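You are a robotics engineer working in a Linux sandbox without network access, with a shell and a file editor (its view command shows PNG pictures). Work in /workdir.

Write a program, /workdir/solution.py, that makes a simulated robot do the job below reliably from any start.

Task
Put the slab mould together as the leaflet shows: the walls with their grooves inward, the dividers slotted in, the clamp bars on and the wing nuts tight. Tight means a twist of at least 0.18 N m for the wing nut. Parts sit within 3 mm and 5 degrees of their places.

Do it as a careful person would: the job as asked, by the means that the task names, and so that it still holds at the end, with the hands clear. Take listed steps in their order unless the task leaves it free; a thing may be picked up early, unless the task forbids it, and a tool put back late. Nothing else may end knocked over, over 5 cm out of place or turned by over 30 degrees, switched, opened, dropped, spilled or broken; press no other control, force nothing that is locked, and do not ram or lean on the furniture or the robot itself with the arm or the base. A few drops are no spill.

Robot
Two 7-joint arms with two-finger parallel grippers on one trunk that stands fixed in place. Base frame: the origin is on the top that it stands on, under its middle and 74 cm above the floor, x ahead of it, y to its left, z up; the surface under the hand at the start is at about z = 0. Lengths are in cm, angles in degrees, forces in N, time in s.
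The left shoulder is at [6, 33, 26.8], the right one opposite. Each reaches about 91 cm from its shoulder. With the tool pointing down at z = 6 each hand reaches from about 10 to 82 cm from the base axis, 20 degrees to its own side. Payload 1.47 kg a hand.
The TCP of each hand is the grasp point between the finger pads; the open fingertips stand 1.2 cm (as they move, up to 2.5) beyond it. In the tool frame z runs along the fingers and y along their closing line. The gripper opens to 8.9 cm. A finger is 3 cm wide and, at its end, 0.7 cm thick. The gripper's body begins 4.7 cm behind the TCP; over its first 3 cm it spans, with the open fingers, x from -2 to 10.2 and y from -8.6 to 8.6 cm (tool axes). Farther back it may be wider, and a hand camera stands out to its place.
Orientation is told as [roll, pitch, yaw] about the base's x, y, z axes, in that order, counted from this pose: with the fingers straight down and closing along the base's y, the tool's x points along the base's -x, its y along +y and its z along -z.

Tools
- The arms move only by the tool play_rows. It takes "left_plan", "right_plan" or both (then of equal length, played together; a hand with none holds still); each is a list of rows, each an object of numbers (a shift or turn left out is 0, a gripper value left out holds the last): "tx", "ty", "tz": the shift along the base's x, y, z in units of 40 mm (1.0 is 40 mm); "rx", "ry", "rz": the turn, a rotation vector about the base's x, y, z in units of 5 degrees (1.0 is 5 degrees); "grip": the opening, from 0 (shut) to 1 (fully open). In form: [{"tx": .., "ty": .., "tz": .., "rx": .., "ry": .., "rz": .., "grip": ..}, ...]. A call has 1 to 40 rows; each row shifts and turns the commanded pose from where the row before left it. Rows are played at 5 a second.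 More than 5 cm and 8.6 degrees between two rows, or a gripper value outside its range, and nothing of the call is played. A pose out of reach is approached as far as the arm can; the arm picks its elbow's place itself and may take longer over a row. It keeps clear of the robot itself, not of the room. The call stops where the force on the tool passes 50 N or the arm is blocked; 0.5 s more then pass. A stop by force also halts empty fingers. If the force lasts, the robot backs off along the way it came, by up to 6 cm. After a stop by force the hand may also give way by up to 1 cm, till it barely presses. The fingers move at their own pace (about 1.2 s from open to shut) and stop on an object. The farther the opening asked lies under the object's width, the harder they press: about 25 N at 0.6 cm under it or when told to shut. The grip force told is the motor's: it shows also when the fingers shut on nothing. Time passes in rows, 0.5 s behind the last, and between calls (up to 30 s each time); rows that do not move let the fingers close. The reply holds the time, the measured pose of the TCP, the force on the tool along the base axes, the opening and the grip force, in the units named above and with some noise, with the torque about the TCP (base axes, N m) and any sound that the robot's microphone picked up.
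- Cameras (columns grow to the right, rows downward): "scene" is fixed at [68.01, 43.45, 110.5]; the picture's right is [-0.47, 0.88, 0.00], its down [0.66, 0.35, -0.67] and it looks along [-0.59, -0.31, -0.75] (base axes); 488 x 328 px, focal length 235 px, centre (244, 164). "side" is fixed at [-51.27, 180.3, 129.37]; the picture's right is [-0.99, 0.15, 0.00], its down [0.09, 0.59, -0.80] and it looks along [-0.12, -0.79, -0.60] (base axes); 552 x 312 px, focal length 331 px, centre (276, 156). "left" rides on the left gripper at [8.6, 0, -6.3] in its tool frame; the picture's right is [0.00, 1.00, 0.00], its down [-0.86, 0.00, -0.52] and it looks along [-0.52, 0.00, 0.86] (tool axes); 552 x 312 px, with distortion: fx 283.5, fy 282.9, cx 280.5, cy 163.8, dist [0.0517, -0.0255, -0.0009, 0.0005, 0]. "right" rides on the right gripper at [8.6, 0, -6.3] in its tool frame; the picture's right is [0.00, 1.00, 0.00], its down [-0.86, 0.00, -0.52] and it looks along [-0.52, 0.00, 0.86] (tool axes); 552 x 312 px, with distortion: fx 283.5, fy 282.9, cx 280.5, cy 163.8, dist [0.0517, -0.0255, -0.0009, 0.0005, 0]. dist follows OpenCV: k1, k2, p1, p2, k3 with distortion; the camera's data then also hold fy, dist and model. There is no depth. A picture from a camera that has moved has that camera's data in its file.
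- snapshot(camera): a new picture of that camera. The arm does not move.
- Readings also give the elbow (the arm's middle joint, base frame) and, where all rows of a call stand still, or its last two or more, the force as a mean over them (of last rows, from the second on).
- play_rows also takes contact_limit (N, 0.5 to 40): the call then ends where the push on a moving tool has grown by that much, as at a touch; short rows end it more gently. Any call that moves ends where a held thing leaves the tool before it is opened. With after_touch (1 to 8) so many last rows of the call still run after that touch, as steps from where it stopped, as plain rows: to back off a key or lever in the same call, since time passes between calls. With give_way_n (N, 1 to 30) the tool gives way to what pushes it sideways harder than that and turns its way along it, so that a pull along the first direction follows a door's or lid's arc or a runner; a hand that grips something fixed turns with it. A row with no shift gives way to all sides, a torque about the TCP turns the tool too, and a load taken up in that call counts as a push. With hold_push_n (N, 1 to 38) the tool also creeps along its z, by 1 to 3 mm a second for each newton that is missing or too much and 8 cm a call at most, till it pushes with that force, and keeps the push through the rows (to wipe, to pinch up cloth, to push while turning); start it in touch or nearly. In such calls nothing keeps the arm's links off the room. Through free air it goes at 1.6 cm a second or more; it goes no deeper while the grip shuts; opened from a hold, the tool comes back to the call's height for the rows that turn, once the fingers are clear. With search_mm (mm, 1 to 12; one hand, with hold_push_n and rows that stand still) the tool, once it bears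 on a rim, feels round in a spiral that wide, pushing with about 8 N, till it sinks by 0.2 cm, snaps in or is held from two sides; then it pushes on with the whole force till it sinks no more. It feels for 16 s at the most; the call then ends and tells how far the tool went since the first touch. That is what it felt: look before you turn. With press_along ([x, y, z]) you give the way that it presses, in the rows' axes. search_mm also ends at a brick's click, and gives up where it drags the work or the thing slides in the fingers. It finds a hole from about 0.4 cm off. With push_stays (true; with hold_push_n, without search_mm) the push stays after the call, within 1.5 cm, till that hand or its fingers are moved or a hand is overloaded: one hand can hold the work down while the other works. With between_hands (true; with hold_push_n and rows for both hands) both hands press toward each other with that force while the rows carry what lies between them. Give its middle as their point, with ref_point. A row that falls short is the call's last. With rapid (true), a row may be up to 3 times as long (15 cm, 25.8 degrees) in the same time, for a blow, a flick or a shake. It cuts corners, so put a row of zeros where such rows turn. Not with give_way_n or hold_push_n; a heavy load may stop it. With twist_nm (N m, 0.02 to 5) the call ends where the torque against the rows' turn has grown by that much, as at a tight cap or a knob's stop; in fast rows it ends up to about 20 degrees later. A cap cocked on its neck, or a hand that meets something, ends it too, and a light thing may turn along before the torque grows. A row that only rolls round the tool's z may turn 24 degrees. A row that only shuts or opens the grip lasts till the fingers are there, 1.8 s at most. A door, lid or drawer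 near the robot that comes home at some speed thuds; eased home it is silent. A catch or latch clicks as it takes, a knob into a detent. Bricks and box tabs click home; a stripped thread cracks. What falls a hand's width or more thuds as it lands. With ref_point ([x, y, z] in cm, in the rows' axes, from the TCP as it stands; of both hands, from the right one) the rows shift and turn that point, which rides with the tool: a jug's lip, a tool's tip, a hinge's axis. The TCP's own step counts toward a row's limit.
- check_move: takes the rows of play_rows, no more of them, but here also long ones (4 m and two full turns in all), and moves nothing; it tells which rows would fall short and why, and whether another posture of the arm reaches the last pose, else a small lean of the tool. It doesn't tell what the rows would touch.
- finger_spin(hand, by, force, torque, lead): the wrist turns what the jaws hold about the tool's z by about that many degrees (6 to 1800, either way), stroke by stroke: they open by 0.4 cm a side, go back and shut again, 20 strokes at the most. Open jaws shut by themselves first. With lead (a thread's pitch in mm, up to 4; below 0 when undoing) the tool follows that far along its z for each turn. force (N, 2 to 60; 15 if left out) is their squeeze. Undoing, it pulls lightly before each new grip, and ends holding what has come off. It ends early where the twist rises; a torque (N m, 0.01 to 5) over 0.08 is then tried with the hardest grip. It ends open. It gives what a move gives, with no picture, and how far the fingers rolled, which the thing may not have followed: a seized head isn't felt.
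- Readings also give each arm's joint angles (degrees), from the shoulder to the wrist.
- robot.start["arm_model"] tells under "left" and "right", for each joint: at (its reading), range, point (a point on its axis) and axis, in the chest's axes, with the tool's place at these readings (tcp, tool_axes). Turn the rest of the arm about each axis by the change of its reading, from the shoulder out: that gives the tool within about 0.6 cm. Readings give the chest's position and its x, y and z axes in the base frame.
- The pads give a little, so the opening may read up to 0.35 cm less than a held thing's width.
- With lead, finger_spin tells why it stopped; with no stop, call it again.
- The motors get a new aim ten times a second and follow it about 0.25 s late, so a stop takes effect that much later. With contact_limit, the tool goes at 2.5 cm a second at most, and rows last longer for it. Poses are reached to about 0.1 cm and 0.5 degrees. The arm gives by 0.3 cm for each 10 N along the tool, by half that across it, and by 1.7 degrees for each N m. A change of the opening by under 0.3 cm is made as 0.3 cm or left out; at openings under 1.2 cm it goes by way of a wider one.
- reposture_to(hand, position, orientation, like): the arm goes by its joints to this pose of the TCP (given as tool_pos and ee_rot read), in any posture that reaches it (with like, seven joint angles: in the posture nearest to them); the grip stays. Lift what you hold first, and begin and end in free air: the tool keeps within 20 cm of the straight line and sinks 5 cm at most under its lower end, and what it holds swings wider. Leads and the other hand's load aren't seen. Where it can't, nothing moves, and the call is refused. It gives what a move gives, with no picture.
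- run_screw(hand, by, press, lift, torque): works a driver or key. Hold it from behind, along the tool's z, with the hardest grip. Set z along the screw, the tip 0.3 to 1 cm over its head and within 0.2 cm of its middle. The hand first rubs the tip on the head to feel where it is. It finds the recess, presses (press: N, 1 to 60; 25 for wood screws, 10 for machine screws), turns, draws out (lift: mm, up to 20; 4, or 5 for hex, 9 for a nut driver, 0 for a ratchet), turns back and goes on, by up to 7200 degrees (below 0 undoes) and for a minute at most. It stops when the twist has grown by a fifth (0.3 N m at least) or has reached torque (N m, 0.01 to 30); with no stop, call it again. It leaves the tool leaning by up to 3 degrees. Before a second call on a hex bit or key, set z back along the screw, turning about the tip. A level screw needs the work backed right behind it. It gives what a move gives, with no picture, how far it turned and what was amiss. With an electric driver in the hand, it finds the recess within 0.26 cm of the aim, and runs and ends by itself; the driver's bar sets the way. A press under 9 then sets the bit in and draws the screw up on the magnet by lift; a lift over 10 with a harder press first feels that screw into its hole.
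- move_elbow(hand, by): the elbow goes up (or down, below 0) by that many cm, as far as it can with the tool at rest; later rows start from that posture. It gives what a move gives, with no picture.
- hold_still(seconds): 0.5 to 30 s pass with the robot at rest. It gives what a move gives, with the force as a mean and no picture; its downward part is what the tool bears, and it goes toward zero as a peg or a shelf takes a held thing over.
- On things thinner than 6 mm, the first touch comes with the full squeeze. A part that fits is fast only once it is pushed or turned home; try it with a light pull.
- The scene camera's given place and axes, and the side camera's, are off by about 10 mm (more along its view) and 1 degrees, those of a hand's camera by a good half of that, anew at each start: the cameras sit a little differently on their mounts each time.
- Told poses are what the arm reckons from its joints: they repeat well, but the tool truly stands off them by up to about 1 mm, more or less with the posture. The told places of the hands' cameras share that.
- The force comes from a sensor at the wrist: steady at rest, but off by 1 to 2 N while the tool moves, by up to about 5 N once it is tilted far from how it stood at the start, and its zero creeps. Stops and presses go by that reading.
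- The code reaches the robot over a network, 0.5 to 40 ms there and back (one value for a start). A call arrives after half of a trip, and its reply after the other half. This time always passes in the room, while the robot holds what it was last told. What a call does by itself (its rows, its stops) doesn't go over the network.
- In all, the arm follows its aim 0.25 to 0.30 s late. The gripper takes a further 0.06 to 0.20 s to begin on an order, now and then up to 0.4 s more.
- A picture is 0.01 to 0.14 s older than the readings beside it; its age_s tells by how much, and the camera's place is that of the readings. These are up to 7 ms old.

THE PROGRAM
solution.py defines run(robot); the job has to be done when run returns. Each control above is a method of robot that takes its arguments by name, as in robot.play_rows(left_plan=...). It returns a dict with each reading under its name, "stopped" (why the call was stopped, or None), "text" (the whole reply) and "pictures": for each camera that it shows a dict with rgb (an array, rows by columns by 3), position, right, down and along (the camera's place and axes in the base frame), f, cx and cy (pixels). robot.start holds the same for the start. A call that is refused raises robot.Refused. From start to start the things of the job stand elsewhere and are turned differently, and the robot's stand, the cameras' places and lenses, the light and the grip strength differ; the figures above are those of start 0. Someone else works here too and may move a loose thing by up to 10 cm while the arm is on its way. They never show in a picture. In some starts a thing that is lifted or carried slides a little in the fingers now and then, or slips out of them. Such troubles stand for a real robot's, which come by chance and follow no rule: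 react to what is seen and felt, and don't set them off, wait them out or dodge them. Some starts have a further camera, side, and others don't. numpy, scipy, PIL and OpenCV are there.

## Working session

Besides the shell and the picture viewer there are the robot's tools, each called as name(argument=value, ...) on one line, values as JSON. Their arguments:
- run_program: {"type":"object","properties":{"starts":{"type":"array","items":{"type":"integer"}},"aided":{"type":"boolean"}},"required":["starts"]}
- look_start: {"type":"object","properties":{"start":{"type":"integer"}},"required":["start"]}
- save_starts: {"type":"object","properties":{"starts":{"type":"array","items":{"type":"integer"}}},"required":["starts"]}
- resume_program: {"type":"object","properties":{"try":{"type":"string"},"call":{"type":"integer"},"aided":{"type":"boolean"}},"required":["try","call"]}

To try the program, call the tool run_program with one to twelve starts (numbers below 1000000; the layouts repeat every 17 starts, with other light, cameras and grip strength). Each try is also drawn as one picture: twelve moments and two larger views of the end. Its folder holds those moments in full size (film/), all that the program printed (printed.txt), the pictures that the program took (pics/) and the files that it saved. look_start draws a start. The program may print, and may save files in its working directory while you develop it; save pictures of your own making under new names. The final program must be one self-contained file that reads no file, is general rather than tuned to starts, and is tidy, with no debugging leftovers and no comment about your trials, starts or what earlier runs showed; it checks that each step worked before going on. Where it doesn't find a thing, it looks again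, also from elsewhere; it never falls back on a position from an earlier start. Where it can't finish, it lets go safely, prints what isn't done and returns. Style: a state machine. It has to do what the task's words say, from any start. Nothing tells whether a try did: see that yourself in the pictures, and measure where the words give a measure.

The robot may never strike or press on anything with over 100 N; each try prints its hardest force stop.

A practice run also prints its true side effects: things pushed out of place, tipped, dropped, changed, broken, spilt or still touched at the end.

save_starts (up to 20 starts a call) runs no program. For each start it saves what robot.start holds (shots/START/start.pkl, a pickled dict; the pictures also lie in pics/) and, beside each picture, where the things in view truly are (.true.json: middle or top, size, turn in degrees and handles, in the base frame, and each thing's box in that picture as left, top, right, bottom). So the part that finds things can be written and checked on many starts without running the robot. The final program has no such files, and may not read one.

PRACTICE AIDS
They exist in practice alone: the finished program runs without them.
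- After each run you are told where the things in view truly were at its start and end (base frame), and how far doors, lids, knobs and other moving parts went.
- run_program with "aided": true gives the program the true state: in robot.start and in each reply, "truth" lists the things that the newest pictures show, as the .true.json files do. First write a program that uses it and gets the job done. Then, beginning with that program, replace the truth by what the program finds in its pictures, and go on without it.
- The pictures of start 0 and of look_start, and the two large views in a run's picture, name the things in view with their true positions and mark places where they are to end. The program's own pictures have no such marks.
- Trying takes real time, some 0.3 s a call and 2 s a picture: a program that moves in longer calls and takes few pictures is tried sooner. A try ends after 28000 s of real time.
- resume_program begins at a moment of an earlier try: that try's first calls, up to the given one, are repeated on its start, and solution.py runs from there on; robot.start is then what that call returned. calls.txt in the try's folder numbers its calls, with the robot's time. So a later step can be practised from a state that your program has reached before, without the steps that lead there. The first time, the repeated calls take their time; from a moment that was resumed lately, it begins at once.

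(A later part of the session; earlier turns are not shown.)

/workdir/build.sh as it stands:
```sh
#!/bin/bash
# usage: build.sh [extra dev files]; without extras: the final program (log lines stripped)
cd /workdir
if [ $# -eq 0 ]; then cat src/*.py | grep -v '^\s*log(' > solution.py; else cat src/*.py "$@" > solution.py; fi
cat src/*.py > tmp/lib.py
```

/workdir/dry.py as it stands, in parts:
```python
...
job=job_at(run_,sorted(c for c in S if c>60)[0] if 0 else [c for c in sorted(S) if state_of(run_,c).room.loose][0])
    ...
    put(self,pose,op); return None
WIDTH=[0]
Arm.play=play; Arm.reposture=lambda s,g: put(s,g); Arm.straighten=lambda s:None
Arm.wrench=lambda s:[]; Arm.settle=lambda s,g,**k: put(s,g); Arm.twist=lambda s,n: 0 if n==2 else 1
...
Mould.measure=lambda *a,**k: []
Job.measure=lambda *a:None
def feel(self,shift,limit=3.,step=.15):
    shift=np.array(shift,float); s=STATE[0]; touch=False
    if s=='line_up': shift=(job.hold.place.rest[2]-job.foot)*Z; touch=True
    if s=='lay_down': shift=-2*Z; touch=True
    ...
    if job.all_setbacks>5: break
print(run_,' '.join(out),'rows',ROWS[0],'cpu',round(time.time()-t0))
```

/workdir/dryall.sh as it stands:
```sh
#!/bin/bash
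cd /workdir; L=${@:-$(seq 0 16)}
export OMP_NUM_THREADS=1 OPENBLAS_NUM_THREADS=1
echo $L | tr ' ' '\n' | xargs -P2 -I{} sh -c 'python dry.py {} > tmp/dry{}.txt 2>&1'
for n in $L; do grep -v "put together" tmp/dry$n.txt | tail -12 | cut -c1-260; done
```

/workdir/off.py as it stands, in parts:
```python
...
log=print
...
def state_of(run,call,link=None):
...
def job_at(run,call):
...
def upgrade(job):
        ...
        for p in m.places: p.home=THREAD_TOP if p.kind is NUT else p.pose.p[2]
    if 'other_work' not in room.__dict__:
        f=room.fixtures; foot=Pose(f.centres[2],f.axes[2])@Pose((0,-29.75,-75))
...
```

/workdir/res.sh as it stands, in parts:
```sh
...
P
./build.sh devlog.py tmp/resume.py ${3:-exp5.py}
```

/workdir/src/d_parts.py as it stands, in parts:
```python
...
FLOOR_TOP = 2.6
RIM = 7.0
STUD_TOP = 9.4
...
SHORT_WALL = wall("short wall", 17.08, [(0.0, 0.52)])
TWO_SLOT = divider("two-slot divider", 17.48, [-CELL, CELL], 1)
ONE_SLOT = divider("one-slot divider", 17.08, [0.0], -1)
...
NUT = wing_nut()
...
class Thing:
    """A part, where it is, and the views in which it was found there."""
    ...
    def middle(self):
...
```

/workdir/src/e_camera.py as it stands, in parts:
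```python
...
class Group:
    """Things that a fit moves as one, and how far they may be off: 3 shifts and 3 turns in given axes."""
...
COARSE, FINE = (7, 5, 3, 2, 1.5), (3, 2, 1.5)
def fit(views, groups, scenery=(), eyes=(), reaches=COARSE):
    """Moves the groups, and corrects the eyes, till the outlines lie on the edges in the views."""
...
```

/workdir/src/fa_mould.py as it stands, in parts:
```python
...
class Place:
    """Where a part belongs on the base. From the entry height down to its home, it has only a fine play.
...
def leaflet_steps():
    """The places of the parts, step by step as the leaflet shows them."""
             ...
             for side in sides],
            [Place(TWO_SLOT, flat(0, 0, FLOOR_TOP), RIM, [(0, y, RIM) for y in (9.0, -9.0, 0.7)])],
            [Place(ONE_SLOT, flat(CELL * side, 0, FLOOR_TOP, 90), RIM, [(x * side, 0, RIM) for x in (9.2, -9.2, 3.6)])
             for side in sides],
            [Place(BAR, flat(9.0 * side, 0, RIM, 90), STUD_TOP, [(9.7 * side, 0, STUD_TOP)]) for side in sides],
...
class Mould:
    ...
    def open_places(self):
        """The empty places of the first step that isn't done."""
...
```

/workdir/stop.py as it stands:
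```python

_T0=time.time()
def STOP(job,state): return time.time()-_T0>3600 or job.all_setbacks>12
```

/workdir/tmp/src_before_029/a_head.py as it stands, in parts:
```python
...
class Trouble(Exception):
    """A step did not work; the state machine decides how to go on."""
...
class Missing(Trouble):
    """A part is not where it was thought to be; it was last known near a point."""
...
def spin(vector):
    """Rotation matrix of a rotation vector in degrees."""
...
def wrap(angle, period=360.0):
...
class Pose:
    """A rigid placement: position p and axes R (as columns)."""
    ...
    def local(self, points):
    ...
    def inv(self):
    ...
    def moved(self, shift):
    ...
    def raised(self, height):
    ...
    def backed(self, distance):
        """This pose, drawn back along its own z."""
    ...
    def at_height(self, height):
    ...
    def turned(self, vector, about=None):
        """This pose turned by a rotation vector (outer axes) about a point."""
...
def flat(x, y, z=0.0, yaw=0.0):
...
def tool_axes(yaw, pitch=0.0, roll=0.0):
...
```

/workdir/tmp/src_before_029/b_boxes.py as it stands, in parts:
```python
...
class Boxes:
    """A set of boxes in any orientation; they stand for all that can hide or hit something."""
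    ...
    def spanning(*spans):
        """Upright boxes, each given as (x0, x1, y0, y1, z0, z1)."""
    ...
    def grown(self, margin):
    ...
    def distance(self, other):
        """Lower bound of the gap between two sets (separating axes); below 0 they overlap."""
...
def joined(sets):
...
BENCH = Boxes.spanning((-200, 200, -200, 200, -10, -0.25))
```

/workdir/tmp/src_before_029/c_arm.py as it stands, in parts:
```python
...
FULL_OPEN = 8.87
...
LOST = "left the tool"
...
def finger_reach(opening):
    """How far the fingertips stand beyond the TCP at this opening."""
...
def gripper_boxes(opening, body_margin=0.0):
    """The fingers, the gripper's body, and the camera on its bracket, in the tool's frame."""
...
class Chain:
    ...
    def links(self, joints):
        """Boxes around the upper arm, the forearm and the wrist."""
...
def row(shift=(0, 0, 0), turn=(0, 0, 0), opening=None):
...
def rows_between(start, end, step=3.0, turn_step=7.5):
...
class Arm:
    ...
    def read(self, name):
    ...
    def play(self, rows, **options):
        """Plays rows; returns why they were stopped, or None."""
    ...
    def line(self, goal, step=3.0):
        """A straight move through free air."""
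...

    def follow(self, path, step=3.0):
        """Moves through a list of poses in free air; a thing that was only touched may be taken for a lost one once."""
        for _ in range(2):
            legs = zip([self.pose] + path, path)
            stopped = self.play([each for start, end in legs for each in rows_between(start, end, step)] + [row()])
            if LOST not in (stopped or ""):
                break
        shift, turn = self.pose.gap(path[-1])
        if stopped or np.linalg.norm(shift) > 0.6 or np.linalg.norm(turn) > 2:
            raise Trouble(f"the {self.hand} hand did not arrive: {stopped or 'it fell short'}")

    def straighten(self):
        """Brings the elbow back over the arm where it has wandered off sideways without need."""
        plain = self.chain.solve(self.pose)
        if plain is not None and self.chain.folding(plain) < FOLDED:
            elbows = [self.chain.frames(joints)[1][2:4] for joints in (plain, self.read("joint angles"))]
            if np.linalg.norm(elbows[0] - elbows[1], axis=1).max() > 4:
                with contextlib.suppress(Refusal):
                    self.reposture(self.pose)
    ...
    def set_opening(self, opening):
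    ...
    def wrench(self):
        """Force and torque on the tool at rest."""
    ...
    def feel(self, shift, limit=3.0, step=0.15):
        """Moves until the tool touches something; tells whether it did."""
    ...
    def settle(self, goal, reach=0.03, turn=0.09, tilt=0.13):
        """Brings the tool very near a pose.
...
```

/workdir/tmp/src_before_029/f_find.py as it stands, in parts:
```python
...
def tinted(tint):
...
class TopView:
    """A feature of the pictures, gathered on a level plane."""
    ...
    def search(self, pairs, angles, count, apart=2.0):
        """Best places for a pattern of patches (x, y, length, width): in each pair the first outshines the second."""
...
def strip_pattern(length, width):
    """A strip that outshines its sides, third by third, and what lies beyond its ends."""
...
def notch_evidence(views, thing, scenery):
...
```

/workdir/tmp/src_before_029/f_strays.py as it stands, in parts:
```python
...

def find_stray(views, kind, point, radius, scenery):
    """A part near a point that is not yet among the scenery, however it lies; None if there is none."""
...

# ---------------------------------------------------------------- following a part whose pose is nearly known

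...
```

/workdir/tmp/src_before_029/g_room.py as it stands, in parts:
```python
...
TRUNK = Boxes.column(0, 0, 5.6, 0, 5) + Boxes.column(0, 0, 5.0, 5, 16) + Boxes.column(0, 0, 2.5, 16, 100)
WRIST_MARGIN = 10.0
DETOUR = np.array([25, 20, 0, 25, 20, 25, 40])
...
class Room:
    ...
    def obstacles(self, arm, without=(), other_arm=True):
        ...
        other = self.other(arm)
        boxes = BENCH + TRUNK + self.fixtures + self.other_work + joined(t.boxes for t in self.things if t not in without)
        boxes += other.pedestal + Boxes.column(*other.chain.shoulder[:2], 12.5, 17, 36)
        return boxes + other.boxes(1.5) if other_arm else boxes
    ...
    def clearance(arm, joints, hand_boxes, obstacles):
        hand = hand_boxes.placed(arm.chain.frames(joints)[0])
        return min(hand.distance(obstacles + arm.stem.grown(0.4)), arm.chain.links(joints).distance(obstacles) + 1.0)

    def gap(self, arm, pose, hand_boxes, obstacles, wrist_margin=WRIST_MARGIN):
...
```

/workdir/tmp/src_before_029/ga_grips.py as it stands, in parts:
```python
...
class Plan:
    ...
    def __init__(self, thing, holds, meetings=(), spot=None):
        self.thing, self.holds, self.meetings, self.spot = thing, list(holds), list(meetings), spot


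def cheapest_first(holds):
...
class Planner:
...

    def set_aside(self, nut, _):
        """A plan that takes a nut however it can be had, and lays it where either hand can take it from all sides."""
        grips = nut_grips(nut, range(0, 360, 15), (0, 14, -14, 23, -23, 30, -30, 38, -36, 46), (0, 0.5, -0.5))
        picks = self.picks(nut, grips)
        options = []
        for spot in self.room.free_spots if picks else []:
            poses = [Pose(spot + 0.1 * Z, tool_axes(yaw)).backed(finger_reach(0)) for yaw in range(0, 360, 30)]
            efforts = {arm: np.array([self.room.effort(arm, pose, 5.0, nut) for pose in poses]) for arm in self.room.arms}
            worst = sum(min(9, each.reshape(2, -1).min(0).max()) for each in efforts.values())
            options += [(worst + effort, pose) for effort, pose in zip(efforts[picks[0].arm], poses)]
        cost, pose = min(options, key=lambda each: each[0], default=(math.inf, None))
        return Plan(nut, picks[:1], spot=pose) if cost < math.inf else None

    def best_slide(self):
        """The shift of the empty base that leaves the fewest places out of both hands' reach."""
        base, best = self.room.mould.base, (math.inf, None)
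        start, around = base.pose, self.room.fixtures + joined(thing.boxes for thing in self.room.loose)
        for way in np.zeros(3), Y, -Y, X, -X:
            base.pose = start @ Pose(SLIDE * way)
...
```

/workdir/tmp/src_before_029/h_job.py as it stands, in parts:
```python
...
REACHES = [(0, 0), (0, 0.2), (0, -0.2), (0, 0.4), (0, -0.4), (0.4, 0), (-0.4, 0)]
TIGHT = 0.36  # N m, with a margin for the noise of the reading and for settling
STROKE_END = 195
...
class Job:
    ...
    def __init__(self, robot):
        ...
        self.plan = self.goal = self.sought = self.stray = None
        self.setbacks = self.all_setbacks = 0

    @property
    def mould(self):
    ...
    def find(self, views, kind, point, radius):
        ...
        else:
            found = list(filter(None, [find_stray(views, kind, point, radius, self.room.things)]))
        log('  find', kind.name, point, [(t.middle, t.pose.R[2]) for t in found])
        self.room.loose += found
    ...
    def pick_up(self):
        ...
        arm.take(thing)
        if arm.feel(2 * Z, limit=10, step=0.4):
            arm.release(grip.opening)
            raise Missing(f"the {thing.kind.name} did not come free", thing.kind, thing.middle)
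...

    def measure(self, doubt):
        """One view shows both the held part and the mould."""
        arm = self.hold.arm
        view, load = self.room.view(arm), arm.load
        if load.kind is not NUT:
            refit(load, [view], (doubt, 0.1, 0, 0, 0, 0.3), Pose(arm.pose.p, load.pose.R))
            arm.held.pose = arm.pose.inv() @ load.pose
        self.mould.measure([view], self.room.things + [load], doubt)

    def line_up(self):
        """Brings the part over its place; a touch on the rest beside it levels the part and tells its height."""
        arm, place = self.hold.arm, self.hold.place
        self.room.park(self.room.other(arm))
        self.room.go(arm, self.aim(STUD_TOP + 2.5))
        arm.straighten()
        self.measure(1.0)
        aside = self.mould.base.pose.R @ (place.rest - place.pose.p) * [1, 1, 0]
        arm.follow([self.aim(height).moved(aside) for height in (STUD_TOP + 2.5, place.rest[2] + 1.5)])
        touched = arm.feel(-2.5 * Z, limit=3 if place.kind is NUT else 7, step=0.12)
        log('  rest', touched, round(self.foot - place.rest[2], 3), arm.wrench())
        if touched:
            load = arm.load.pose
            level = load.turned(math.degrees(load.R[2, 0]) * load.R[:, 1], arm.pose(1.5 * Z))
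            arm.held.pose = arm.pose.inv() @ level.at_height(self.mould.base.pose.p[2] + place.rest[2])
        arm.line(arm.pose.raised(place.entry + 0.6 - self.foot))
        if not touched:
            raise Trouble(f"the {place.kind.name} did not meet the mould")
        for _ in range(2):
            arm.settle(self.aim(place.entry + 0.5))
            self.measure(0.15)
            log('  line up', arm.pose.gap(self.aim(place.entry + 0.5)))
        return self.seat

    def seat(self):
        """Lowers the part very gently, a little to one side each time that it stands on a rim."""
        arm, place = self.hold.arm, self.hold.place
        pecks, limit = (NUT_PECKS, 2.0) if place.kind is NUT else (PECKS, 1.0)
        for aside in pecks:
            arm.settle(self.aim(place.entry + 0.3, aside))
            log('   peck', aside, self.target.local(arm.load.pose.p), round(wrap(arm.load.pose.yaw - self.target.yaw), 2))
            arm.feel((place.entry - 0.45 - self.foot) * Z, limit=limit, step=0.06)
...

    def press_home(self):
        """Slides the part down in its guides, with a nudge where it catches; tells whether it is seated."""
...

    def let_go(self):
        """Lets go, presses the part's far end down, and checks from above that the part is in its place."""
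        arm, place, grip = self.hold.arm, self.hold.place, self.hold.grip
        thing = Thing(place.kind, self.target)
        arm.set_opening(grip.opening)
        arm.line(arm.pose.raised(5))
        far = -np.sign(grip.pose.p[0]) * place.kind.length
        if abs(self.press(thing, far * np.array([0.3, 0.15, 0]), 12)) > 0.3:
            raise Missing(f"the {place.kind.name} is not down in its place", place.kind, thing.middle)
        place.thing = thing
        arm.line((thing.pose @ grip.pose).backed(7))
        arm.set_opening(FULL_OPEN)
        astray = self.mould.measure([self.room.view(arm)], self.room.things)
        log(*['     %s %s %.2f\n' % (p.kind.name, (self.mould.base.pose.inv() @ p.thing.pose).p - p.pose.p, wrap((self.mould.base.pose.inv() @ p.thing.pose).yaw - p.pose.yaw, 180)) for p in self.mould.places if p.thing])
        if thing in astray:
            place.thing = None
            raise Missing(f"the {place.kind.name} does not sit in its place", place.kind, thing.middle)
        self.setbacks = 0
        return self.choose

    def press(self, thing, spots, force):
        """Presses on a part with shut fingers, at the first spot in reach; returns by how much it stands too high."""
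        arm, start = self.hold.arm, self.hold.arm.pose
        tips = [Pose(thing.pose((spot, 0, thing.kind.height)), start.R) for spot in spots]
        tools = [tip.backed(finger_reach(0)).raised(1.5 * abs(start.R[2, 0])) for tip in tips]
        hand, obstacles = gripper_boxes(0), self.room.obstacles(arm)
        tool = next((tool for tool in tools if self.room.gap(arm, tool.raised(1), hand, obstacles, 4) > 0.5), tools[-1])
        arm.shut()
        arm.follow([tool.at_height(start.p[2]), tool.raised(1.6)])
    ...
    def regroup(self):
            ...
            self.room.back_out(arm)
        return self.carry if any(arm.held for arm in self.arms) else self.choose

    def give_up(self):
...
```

```bash
cd /workdir && cat > ed.py <<'P'
def sub(path,old,new):
    s=open(path).read(); assert s.count(old)==1,(path,old,s.count(old)); open(path,'w').write(s.replace(old,new))
def between(path,a,b,new):
    s=open(path).read(); assert s.count(a)==1,(a,s.count(a)); i=s.index(a); j=s.index(b,i+1) if b else len(s); open(path,'w').write(s[:i]+new+s[j:])
P
python - <<'P'
from ed import *
H='src/h_job.py'
between('src/c_arm.py','    def follow(self','    def straighten(','''    def follow(self, path, step=3.0):
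        """Moves through a list of poses in free air.

        It tries once more after a near miss, and where a thing that was only touched was taken for a lost one.
        """
        for _ in range(2):
            legs = zip([self.pose] + path, path)
            stopped = self.play([each for start, end in legs for each in rows_between(start, end, step)] + [row()])
            shift, turn = map(np.linalg.norm, self.pose.gap(path[-1]))
            if not stopped and shift < 0.6 and turn < 2:
                return
            if not stopped and shift < 2:
                path = path[-1:]
            elif LOST not in (stopped or ""):
                break
        raise Trouble(f"the {self.hand} hand did not arrive: {stopped or 'it fell short'}")

''')
sub(H,'''        if arm.feel(2 * Z, limit=10, step=0.4):
''','''        arm.play([row(0.5 * Z), row()])
        if arm.feel(1.6 * Z, limit=10, step=0.4):
''')
between(H,'    def measure(self, doubt):','    def press_home(','''    def measure(self, doubt):
        """One view shows both the held part and the mould; tells whether the part was made out."""
        arm = self.hold.arm
        view, load = self.room.view(arm), arm.load
        seen = load.kind is NUT or refit(load, [view], (doubt, 0.1, 0, 0, 0, 0.3), Pose(arm.pose.p, load.pose.R))
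        arm.held.pose = arm.pose.inv() @ load.pose
        self.mould.measure([view], self.room.things + [load], doubt)
        return seen

    def line_up(self):
        """Brings the part over its place, levels it, and then lines it up by sight."""
        arm, place = self.hold.arm, self.hold.place
        self.room.park(self.room.other(arm))
        self.room.go(arm, self.aim(OVER_STUDS))
        arm.straighten()
        seen = self.measure(1.0)
        self.set_level()
        self.room.go(arm, self.aim(OVER_STUDS))
        arm.straighten()
        arm.line(self.aim(place.entry + 0.8))
        for doubt in (0.15 if seen else 1.0, 0.15):
            arm.settle(self.aim(place.entry + 0.5))
            self.measure(doubt)
            log('  line up', arm.pose.gap(self.aim(place.entry + 0.5)))
        return self.seat

    def set_level(self):
        """Sets the part down on a rest for a moment: that levels it in the fingers, and tells its height."""
        arm, place, base = self.hold.arm, self.hold.place, self.mould.base.pose
        hand, obstacles = gripper_boxes(arm.opening), self.room.obstacles(arm)
        for rest in place.rests:
            tool = self.aim(rest[2]).moved(base.R @ (rest - place.pose.p) * [1, 1, 0])
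            above = tool.raised(OVER_STUDS - rest[2])
            if all(self.room.gap(arm, via, hand, obstacles, 8) > 0.3 for via in (tool, above)):
                break
        self.room.go(arm, above)
        arm.line(tool.raised(max(place.entry - rest[2], 0) + (2.5 if place.kind is NUT else 2)))
        touched = arm.feel((rest[2] - 1 - self.foot) * Z, limit=3 if place.kind is NUT else 7, step=0.12)
        log('  rest', touched, rest, round(self.foot - rest[2], 3), arm.wrench())
        rested = touched and self.foot < rest[2] + 1.5
        if rested:
            load = arm.load.pose
            level = load.turned(math.degrees(load.R[2, 0]) * load.R[:, 1], arm.pose(1.5 * Z))
            arm.held.pose = arm.pose.inv() @ level.at_height(base.p[2] + rest[2])
        arm.line(above)
        if not rested:
            raise Trouble(f"the {place.kind.name} did not meet the mould as it should")

    def seat(self):
        """Lowers the part very gently, a little to one side each time that it stands on a rim.

        After a miss the tries are spread more widely; a wing nut that misses again is laid down and taken anew.
        """
        arm, place, misses = self.hold.arm, self.hold.place, self.plan.misses
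        pecks, limit = (NUT_PECKS, 2.0) if place.kind is NUT else (PECKS, 1.0)
        if misses:
            spread = (1 + misses / 2) * np.array([0.17, 0.17, 0] if place.kind is NUT else [0.08, 0.08, 0.3])
            pecks = pecks[:1] + list(spread * self.room.chance.normal(size=(14, 3)))
        for aside in pecks:
            arm.settle(self.aim(place.entry + 0.3, aside))
            log('   peck', np.round(aside, 2), self.target.local(arm.load.pose.p), round(wrap(arm.load.pose.yaw - self.target.yaw), 2))
            arm.feel((place.entry - 0.45 - self.foot) * Z, limit=limit, step=0.06)
            log('     at', round(self.foot - place.entry, 2), self.target.local(arm.load.pose.p))
            if self.foot < place.entry - 0.3 and self.press_home():
                self.plan.thing.pose = self.target.at_height(self.mould.base.pose.p[2] + place.home)
                return self.run_down if place.kind is NUT else self.let_go
            arm.play(rows_between(arm.pose, arm.pose.raised(place.entry + 0.3 - self.foot), 0.5))
        self.plan.misses += 1
        if place.kind is NUT and misses:
            self.plan.spot = self.planner.laying_pose(arm, self.plan.thing)
        raise Trouble(f"the {place.kind.name} did not go in")

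''')
between(H,'    def let_go(self):','    def press(self','''    def let_go(self):
        """Lets go of the part, and presses its far end down."""
        arm, place, grip = self.hold.arm, self.hold.place, self.hold.grip
        place.thing, self.unchecked = Thing(place.kind, self.target), True
        arm.set_opening(grip.opening)
        arm.line(arm.pose.raised(5))
        far = -np.sign(grip.pose.p[0]) * place.kind.length
        if abs(self.press(place.thing, far * np.array([0.3, 0.15, 0]), 12)) > 0.3:
            place.thing, self.unchecked = None, False
            raise Missing(f"the {place.kind.name} is not down in its place", place.kind, self.target.p)
        return self.check_part

    def check_part(self):
        """Checks from above that the part is in its place."""
        arm, place = self.hold.arm, self.hold.place
        self.unchecked = False
        self.room.go(arm, (place.thing.pose @ self.hold.grip.pose).backed(7))
        arm.set_opening(FULL_OPEN)
        astray = self.mould.measure([self.room.view(arm)], self.room.things)
        log(*['     %s %s %.2f\\n' % (p.kind.name, (self.mould.base.pose.inv() @ p.thing.pose).p - p.pose.p, wrap((self.mould.base.pose.inv() @ p.thing.pose).yaw - p.pose.yaw, 180)) for p in self.mould.places if p.thing])
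        if place.thing in astray:
            place.thing = None
            raise Missing(f"the {place.kind.name} does not sit in its place", place.kind, self.target.p)
        self.setbacks = 0
        return self.choose

''')
sub(H,'''        return self.carry if any(arm.held for arm in self.arms) else self.choose
''','''        if self.unchecked:
            return self.check_part
        return self.carry if any(arm.held for arm in self.arms) else self.choose
''')
sub(H,'''        self.setbacks = self.all_setbacks = 0
''','''        self.unchecked = False
        self.setbacks = self.all_setbacks = 0
''')
sub(H,'''TIGHT = 0.36''','''OVER_STUDS = STUD_TOP + 2.5
TIGHT = 0.36''')
sub(H,'''            found = list(filter(None, [find_stray(views, kind, point, radius, self.room.things)]))
''','''            targets = [self.mould.target(place) for place in self.mould.open_places() if place.kind is kind]
            found = find_stray(views, kind, point, radius, self.room.things, self.room.fixtures, targets)
''')
G='src/ga_grips.py'
sub(G,'''        self.thing, self.holds, self.meetings, self.spot = thing, list(holds), list(meetings), spot
''','''        self.thing, self.holds, self.meetings, self.spot = thing, list(holds), list(meetings), spot
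        self.misses = 0
''')
between(G,'    def set_aside(','    def best_slide(','''    def set_aside(self, nut, _):
        """A plan that takes a nut however it can be had, and lays it down again."""
        grips = nut_grips(nut, range(0, 360, 15), (0, 14, -14, 23, -23, 30, -30, 38, -36, 46), (0, 0.5, -0.5))
        picks = self.picks(nut, grips)
        pose = self.laying_pose(picks[0].arm, nut) if picks else None
        return Plan(nut, picks[:1], spot=pose) if pose else None

    def laying_pose(self, layer, nut):
        """The pose in which a hand lays a nut where either hand can take it from all sides; None if there is none."""
        options = []
        for spot in self.room.free_spots:
            poses = [Pose(spot + 0.1 * Z, tool_axes(yaw)).backed(finger_reach(0)) for yaw in range(0, 360, 30)]
            efforts = {arm: np.array([self.room.effort(arm, pose, 5.0, nut) for pose in poses]) for arm in self.room.arms}
            worst = sum(min(9, each.reshape(2, -1).min(0).max()) for each in efforts.values())
            options += [(worst + effort, pose) for effort, pose in zip(efforts[layer], poses) if effort < math.inf]
        return min(options, key=lambda each: each[0], default=(0, None))[1]

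''')
between('src/f_strays.py','def find_stray(','# ---------------------------------------------------------------- following','''def find_stray(views, kind, point, radius, scenery, fixtures, targets):
    """A list of one part that is not yet among the scenery, however it lies near a point or sits in a target; or none."""
    blockers = joined(thing.boxes for thing in scenery) + BENCH
    feature, trials = tinted(kind.outlines[0].tint[0]), []
    plans = [TopView(views, feature, flat(*point[:2], height), (radius + 12,) * 2, 0.2) for height in np.arange(1, 13, 1.6)]
    seats = [target.backed(-kind.height / 2) for target in targets]
    for quarter, width, depth in ((0, kind.width, kind.height), (90, kind.height, kind.width)):
        seeds = [seed for plan in plans
                 for seed in plan.search(strip_pattern(kind.length, 0.85 * width), np.arange(0, 180, 3), 4)]
        seeds = [pose.backed(depth / 2) for _, pose in sorted(seeds, key=lambda seed: -seed[0])]
        seeds = [pose for pose in seeds if all(np.linalg.norm((pose.p - thing.middle)[:2]) > 1 for thing in scenery[1:])]
        rough, fine = (face_scorer(views, kind, width, depth, blur) for blur in (0.4, 0.2))
        seeds = [anneal(rough, seed, (1.0, 0.6, 1.0, 20 if width > 2 else 3, 7, 3), 7, 200)[1] for seed in seeds[:10]]
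        for seed in seeds + ([] if quarter else seats):
            score, pose = anneal(fine, seed, (0.3, 0.2, 0.3, 8 if width > 2 else 3, 2, 1), 6, 150)
            trials.append((score, (pose @ Pose(R=spin(quarter * X))).backed(kind.height / 2)))
    found = []
    for score, pose in sorted(trials, key=lambda trial: -trial[0])[:6]:
        thing = Thing(kind, pose)
        fit(views, [Group([thing], ANYHOW, pose.backed(-kind.height / 2))], scenery)
        thing = right_way_round(views, thing, [kind], [X, Y, Z], scenery)
        group = Group([thing], ANYHOW, thing.pose.backed(-kind.height / 2))
        fit(views, [group], scenery, reaches=FINE)
        seated = any(np.all(np.abs(seat.local(thing.middle)) < (1.0, 0.6, 5.0)) for seat in seats)
        resting = blockers.distance(thing.boxes) > -0.35 and (blockers + fixtures).distance(thing.boxes) < 0.7
        log('   stray %.2f q %.2f %.2f gap %.2f' % (score, group.quality, group.ends_quality, blockers.distance(thing.boxes)), seated, resting, thing.middle, thing.pose.R[2], group.spread)
        if group.found and (seated or resting) and notch_evidence(views, thing, scenery) > 0.07:
            thing.views = views
            found.append((score + group.quality, thing))
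    return [thing for _, thing in sorted(found, key=lambda each: -each[0])[:1]]


''')
R='src/g_room.py'
sub(R,'''WRIST_MARGIN = 10.0''','''BEHIND_TRUNK = Boxes.spanning((-100, -6, -20, 20, 0, 100))
WRIST_MARGIN = 10.0''')
sub(R,'''        boxes = BENCH + TRUNK + self.fixtures + self.other_work + joined(t.boxes for t in self.things if t not in without)
''','''        boxes = BENCH + TRUNK + BEHIND_TRUNK + self.fixtures + self.other_work
        boxes += joined(thing.boxes for thing in self.things if thing not in without)
''')
# dev helpers
up='''    job.__dict__.setdefault('unchecked',False)
    if job.plan: job.plan.__dict__.setdefault('misses',0)
    if m:
        for p,q in zip(m.places,[q for s in leaflet_steps() for q in s]): p.rests=q.rests
    if 'other_work' not in room.__dict__:'''
for f in('devlog.py','off.py'): sub(f,"    if 'other_work' not in room.__dict__:",up)
sub('stop.py','3600','5400')
sub('dry.py',"shift=(job.hold.place.rest[2]-job.foot)*Z; touch=True","shift=shift+Z; touch=True; RESTS.append('%s%s'%(job.hold.place.kind.name[:3],(job.mould.base.pose.local(job.hold.arm.load.pose.p+shift)).round(1).tolist())) if job.hold.place.kind in(SHORT_WALL,ONE_SLOT,TWO_SLOT) else 0")
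sub('dry.py',"WIDTH=[0]\n","WIDTH=[0]; RESTS=[]\n")
sub('dry.py',"Job.measure=lambda *a:None","Job.measure=lambda *a:True")
sub('dry.py',"'cpu',round(time.time()-t0))","'cpu',round(time.time()-t0)); print('      ',*RESTS)")
P
./build.sh && time ./dryall.sh
```

```text
Still running in the background as job /tmp/bash_jobs.1000/9c8fd2968c92 (pid 8046).
```

```bash
cat /tmp/bash_jobs.1000/9c8fd2968c92/stdout /tmp/bash_jobs.1000/9c8fd2968c92/stderr | sed 's/, /,/g' | cut -c1-250
```

```text
022_start0 lon:r0 lon:l0 sho:r0 sho:r2 two:l0 one:l0 one:l0 cla:r0 cla:r0 win:lr2 win:r*2 win:rl1 win:r*0 win:rl1 win:l*1 win:lr2 rows 3886 cpu 109
       sho[-11.7,-0.0,2.8] sho[11.7,0.0,2.8] two[-0.0,9.0,7.0] one[-9.2,0.0,7.0] one[9.2,0.0,7.0]
022_start1 lon:r0 lon:r0 sho:r0 sho:r0 two:r0 one:r0 one:r3 cla:rlr6 cla:rlr12 win:lr0 win:lr1 win:lr4 win:r*1 win:lr2 rows 3859 cpu 70
       sho[11.7,-0.0,2.8] sho[-11.7,0.0,2.8] two[0.0,9.0,7.0] one[9.2,0.0,7.0] one[-9.2,0.0,7.0]
015_start2 lon:r0 lon:r1 sho:r0 sho:l0 two:l0 one:l0 one:l0 cla:r0 cla:r0 win:lr1 win:l*4 win:lr1 win:l*2 win:lr1 win:l*6 win:lr1 rows 3893 cpu 70
       sho[11.7,0.0,2.8] sho[-11.7,-0.0,2.8] two[0.0,9.0,7.0] one[-9.2,-0.0,7.0] one[9.2,-0.0,7.0]
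022_start3 lon:r0 lon:r1 sho:r0 sho:l0 two:l0 one:l0 one:l0 cla:r0 cla:r0 win:lr3 win:lr2 win:l*4 win:lr1 win:l*1 win:lr1 rows 3678 cpu 63
       sho[11.7,0.0,2.8] sho[-11.7,-0.0,2.8] two[0.0,9.0,7.0] one[-9.2,-0.0,7.0] one[9.2,-0.0,7.0]
   NOT FOUND wing nut
022_start4 lon:r0 lon:r1 sho:r0 sho:r1 two:l0 one:r1 one:r1 cla:r3 cla:r3 win:rl2 win:rl1 win:r*2 win:rl1 rows 3200 cpu 60
       sho[11.7,-0.0,2.8] sho[-11.7,0.0,2.8] two[0.0,9.0,7.0] one[9.2,0.0,7.0] one[-9.2,0.0,7.0]
   NOT FOUND wing nut
022_start5 lon:r0 lon:r1 sho:r0 sho:r1 two:l0 one:r1 one:r1 cla:r0 cla:r1 win:rl3 win:rl2 win:lr4 rows 3090 cpu 37
       sho[11.7,0.0,2.8] sho[-11.7,-0.0,2.8] two[-0.0,9.0,7.0] one[9.2,0.0,7.0] one[-9.2,0.0,7.0]
022_start6 lon:r0 lon:r1 sho:r0 sho:l0 two:l0 one:l0 one:l0 cla:r0 cla:r0 win:rl4 win:rl2 win:lr2 win:l*7 win:lr1 rows 3488 cpu 48
       sho[11.7,-0.0,2.8] sho[-11.7,0.0,2.8] two[0.0,9.0,7.0] one[-9.2,0.0,7.0] one[9.2,0.0,7.0]
Not done: wing nut,tightening the wing nuts.
022_start7 slide[ 4.  0. -0.] lon:r1 lon:r7 sho:l1 sho:r2 two:r1 one:r1 one:r1 cla:r1 cla:rlr6 win:r0 win:rl5 win:lr8 win:r*5 win:l*0 win:l*0 win:l*0 win:l*0 win:l*0 win:l*0 win:l*0 win:l*0 rows 3026 cpu 157
       sho[11.7,-0.0,2.8] sho[-11.7,0.0,2.8] two[0.0,9.0,7.0] one[-9.2,0.0,7.0] one[9.2,0.0,7.0]
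022_start8 lon:r0 lon:r1 sho:r1 sho:r1 two:l0 one:r1 one:r1 cla:r0 cla:r1 win:rl1 win:lr4 win:l*6 win:rl0 win:l*4 win:lr6 rows 3723 cpu 53
       sho[11.7,0.0,2.8] sho[-11.7,-0.0,2.8] two[0.0,9.0,7.0] one[9.2,-0.0,7.0] one[-9.2,-0.0,7.0]
023_start9 lon:r0 lon:r1 sho:r0 sho:r1 two:l0 one:r0 one:r1 cla:r1 cla:r1 win:lr2 win:lr5 win:lr2 win:l*3 win:lr2 rows 3636 cpu 49
       sho[11.7,-0.0,2.8] sho[-11.7,0.0,2.8] two[0.0,9.0,7.0] one[9.2,0.0,7.0] one[-9.2,0.0,7.0]
023_start10 lon:r0 lon:r1 sho:r0 sho:r1 two:l0 one:r1 one:r1 cla:r0 cla:r1 win:rl1 win:lr3 win:r*2 win:rl1 win:l*4 win:lr5 rows 3657 cpu 54
       sho[11.7,0.0,2.8] sho[-11.7,0.0,2.8] two[-0.0,9.0,7.0] one[9.2,0.0,7.0] one[-9.2,0.0,7.0]
023_start11 lon:r1 lon:r2 sho:l0 sho:r1 two:r1 one:r1 one:r1 cla:r0 cla:r1 win:lr6 win:r*1 win:lr2 win:l*1 win:lr1 win:l*2 win:lr5 rows 3716 cpu 47
       sho[11.7,0.0,2.8] sho[-11.7,-0.0,2.8] two[-0.0,9.0,7.0] one[9.2,-0.0,7.0] one[-9.2,-0.0,7.0]
023_start12 lon:r0 lon:r1 sho:r0 sho:r1 two:l0 one:r1 one:r1 cla:r0 cla:r4 win:rl2 win:lr3 win:lr4 win:l*2 win:lr4 rows 3702 cpu 42
       sho[11.7,-0.0,2.8] sho[-11.7,0.0,2.8] two[-0.0,9.0,7.0] one[9.2,-0.0,7.0] one[-9.2,-0.0,7.0]
   in choose None Setback: no way was found to fetch a long wall.
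   LOST long wall [35.941 45.02   3.364]
023_start13 lon:l1 rows 125 cpu 14
      
023_start14 lon:r0 lon:l1 sho:l0 sho:l1 two:l1 one:l0 one:l1 cla:l0 cla:l1 win:lr2 win:lr2 win:l*2 win:lr1 win:l*6 win:rl2 rows 3701 cpu 51
       sho[-11.7,-0.0,2.8] sho[11.7,0.0,2.8] two[-0.0,9.0,7.0] one[-9.2,0.0,7.0] one[9.2,0.0,7.0]
023_start15 lon:r0 lon:r1 sho:r0 sho:l0 two:l0 one:l0 one:l0 cla:r0 cla:r0 win:lr1 win:lr3 win:l*5 win:lr1 win:l*1 win:lr1 rows 3607 cpu 55
       sho[11.7,0.0,2.8] sho[-11.7,-0.0,2.8] two[0.0,9.0,7.0] one[-9.2,-0.0,7.0] one[9.2,-0.0,7.0]
   NOT FOUND one-slot divider
Not done: wing nut,tightening the wing nuts.
023_start16 lon:r1 lon:r7 sho:l1 sho:r2 two:r1 one:r1 cla:r1 cla:rlr7 win:lr2 win:r*3 win:lr1 win:r*5 win:lr2 win:l*1 win:l*0 win:l*0 win:l*0 win:l*0 win:l*0 win:l*0 win:l*0 win:l*0 rows 3573 cpu 148
       sho[11.7,0.0,2.8] sho[-11.7,-0.0,2.8] two[0.0,9.0,7.0] one[9.2,-0.0,7.0]

real	10m29.775s
user	18m37.891s
sys	0m1.090s
```

```bash
cd /workdir; python - <<'P'
from off import *
for n in (7,13,16):
    run_=glob.glob(f'runs/02[23]_start{n}')[0][5:]
    S=pickle.load(open(f'runs/{run_}/states.pkl','rb'))
    job=job_at(run_,[c for c in sorted(S) if state_of(run_,c).room.loose][0])
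    print(n,job.mould.base.pose.p,job.mould.base.pose.yaw,[ (t.kind.name[:3],t.middle[:2].round(0).tolist()) for t in job.room.loose], [a.chain.shoulder for a in job.arms])
P
```

```text
7 [ 30.126 -33.443  -0.103] 90.37886353276465 [('lon', [36.0, -10.0]), ('lon', [36.0, -15.0]), ('sho', [36.0, 0.0]), ('sho', [36.0, -5.0]), ('one', [35.0, -58.0]), ('one', [35.0, -55.0]), ('two', [35.0, -51.0]), ('cla', [32.0, -63.0]), ('cla', [38.0, -70.0]), ('win', [41.0, 3.0]), ('win', [12.0, -18.0]), ('win', [9.0, 2.0]), ('win', [3.0, -15.0])] [array([ 6.01, 33.  , 26.81]), array([  6.01, -33.  ,  26.81])]
13 [30.035 27.871  0.031] 89.11083920954748 [('lon', [36.0, 50.0]), ('lon', [36.0, 45.0]), ('sho', [36.0, 60.0]), ('sho', [36.0, 55.0]), ('one', [36.0, 6.0]), ('one', [36.0, 2.0]), ('two', [36.0, 10.0]), ('cla', [33.0, -2.0]), ('cla', [27.0, -11.0]), ('win', [19.0, 67.0]), ('win', [21.0, 44.0]), ('win', [3.0, 45.0]), ('win', [23.0, 61.0])] [array([ 5.997, 32.982, 26.79 ]), array([  6.023, -33.018,  26.79 ])]
16 [ 33.297 -32.109   0.003] 87.46987182045993 [('lon', [36.0, -10.0]), ('lon', [36.0, -15.0]), ('sho', [36.0, -0.0]), ('sho', [36.0, -5.0]), ('one', [37.0, -57.0]), ('two', [37.0, -50.0]), ('cla', [34.0, -62.0]), ('cla', [43.0, -70.0]), ('win', [11.0, -18.0]), ('win', [20.0, 5.0]), ('win', [3.0, -18.0]), ('win', [16.0, -2.0])] [array([ 5.98, 33.  , 26.79]), array([  5.98, -33.  ,  26.79])]
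```

```bash
cd /workdir && sed -i 's/^BEHIND_TRUNK = .*/BEHIND_TRUNK = Boxes()/' tmp/lib.py && (timeout 550 ./dryall.sh 13 7 16 | sed 's/, /,/g')
```

```text
   SLOW choose 24
023_start13 slide[ 4.  -0.1  0. ] lon:l1 lon:l4 sho:l1 sho:l1 two:r1 one:r1 one:l1 cla:r0 cla:rl8 win:lr2 win:l*2 win:rl1 win:l*6 win:rl2 win:l*1 win:rl4 rows 4521 cpu 101
       sho[11.8,0.0,2.8] sho[-11.8,-0.0,2.8] two[0.0,0.7,7.0] one[-9.2,-0.0,7.0] one[9.2,-0.0,7.0]
   SLOW choose 40
022_start7 slide[ 4.  0. -0.] lon:r1 lon:r5 sho:l1 sho:r1 two:r1 one:r1 one:r1 cla:r1 cla:rlr6 win:r0 win:rl5 win:lr7 win:r*5 win:lr2 rows 3785 cpu 78
       sho[11.7,-0.0,2.8] sho[-11.7,0.0,2.8] two[0.0,9.0,7.0] one[-9.2,0.0,7.0] one[9.2,0.0,7.0]
   NOT FOUND one-slot divider
023_start16 lon:r1 lon:r7 sho:l1 sho:r1 two:r1 one:r1 cla:r1 cla:rlr6 win:lr2 win:r*3 win:lr1 win:r*5 win:lr2 win:l*1 win:lr3 rows 4273 cpu 53
       sho[11.7,0.0,2.8] sho[-11.7,-0.0,2.8] two[0.0,9.0,7.0] one[-9.2,-0.0,7.0]
```

```bash
cd /workdir && python - <<'P'
from ed import *
R='src/g_room.py'
sub(R,'''        boxes = BENCH + TRUNK + BEHIND_TRUNK + self.fixtures + self.other_work
        boxes += joined(thing.boxes for thing in self.things if thing not in without)
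''','''        boxes = BENCH + TRUNK + self.fixtures + self.other_work + joined(t.boxes for t in self.things if t not in without)
''')
sub(R,'''        return min(hand.distance(obstacles + arm.stem.grown(0.4)), arm.chain.links(joints).distance(obstacles) + 1.0)
''','''        return min(hand.distance(obstacles + arm.stem.grown(0.4) + BEHIND_TRUNK),
                   arm.chain.links(joints).distance(obstacles) + 1.0)
''')
sub(R,'(-100, -6, -20, 20, 0, 100)','(-100, -9, -18, 18, 0, 100)')
sub('src/fa_mould.py','''            [Place(TWO_SLOT, flat(0, 0, FLOOR_TOP), RIM, [(0, y, RIM) for y in (9.0, -9.0, 0.7)])],
''','''            [Place(TWO_SLOT, flat(0, 0, FLOOR_TOP), RIM,
                   [(x, y, RIM) for x in (0, 4, -4) for y in (9, -9)] + [(0, 0.7, RIM)])],
''')
P
./build.sh && (timeout 560 ./dryall.sh 13 7 16 | sed 's/, /,/g')
```

```text
   SLOW choose 23
023_start13 slide[ 4.  -0.1  0. ] lon:l1 lon:l4 sho:l1 sho:l1 two:r1 one:r1 one:l1 cla:r0 cla:rl8 win:lr2 win:l*2 win:rl1 win:l*6 win:rl2 win:l*1 win:rl4 rows 4531 cpu 101
       sho[11.8,0.0,2.8] sho[-11.8,-0.0,2.8] two[-4.0,-9.0,7.0] one[-9.2,-0.0,7.0] one[9.2,-0.0,7.0]
   SLOW choose 38
022_start7 slide[ 4.  0. -0.] lon:r1 lon:r5 sho:l1 sho:r1 two:r1 one:r1 one:r1 cla:r1 cla:rlr6 win:r0 win:rl5 win:lr7 win:r*5 win:lr2 rows 3785 cpu 74
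       sho[11.7,-0.0,2.8] sho[-11.7,0.0,2.8] two[0.0,9.0,7.0] one[-9.2,0.0,7.0] one[9.2,0.0,7.0]
   NOT FOUND one-slot divider
023_start16 lon:r1 lon:r7 sho:l1 sho:r1 two:r1 one:r1 cla:r1 cla:rlr6 win:lr2 win:r*3 win:lr1 win:r*5 win:lr2 win:l*1 win:lr3 rows 4273 cpu 57
       sho[11.7,0.0,2.8] sho[-11.7,-0.0,2.8] two[0.0,9.0,7.0] one[-9.2,-0.0,7.0]
```

```bash
cd /workdir
./build.sh devlog.py stop.py exp5.py && python -m py_compile solution.py
```

```text
(no output)
```

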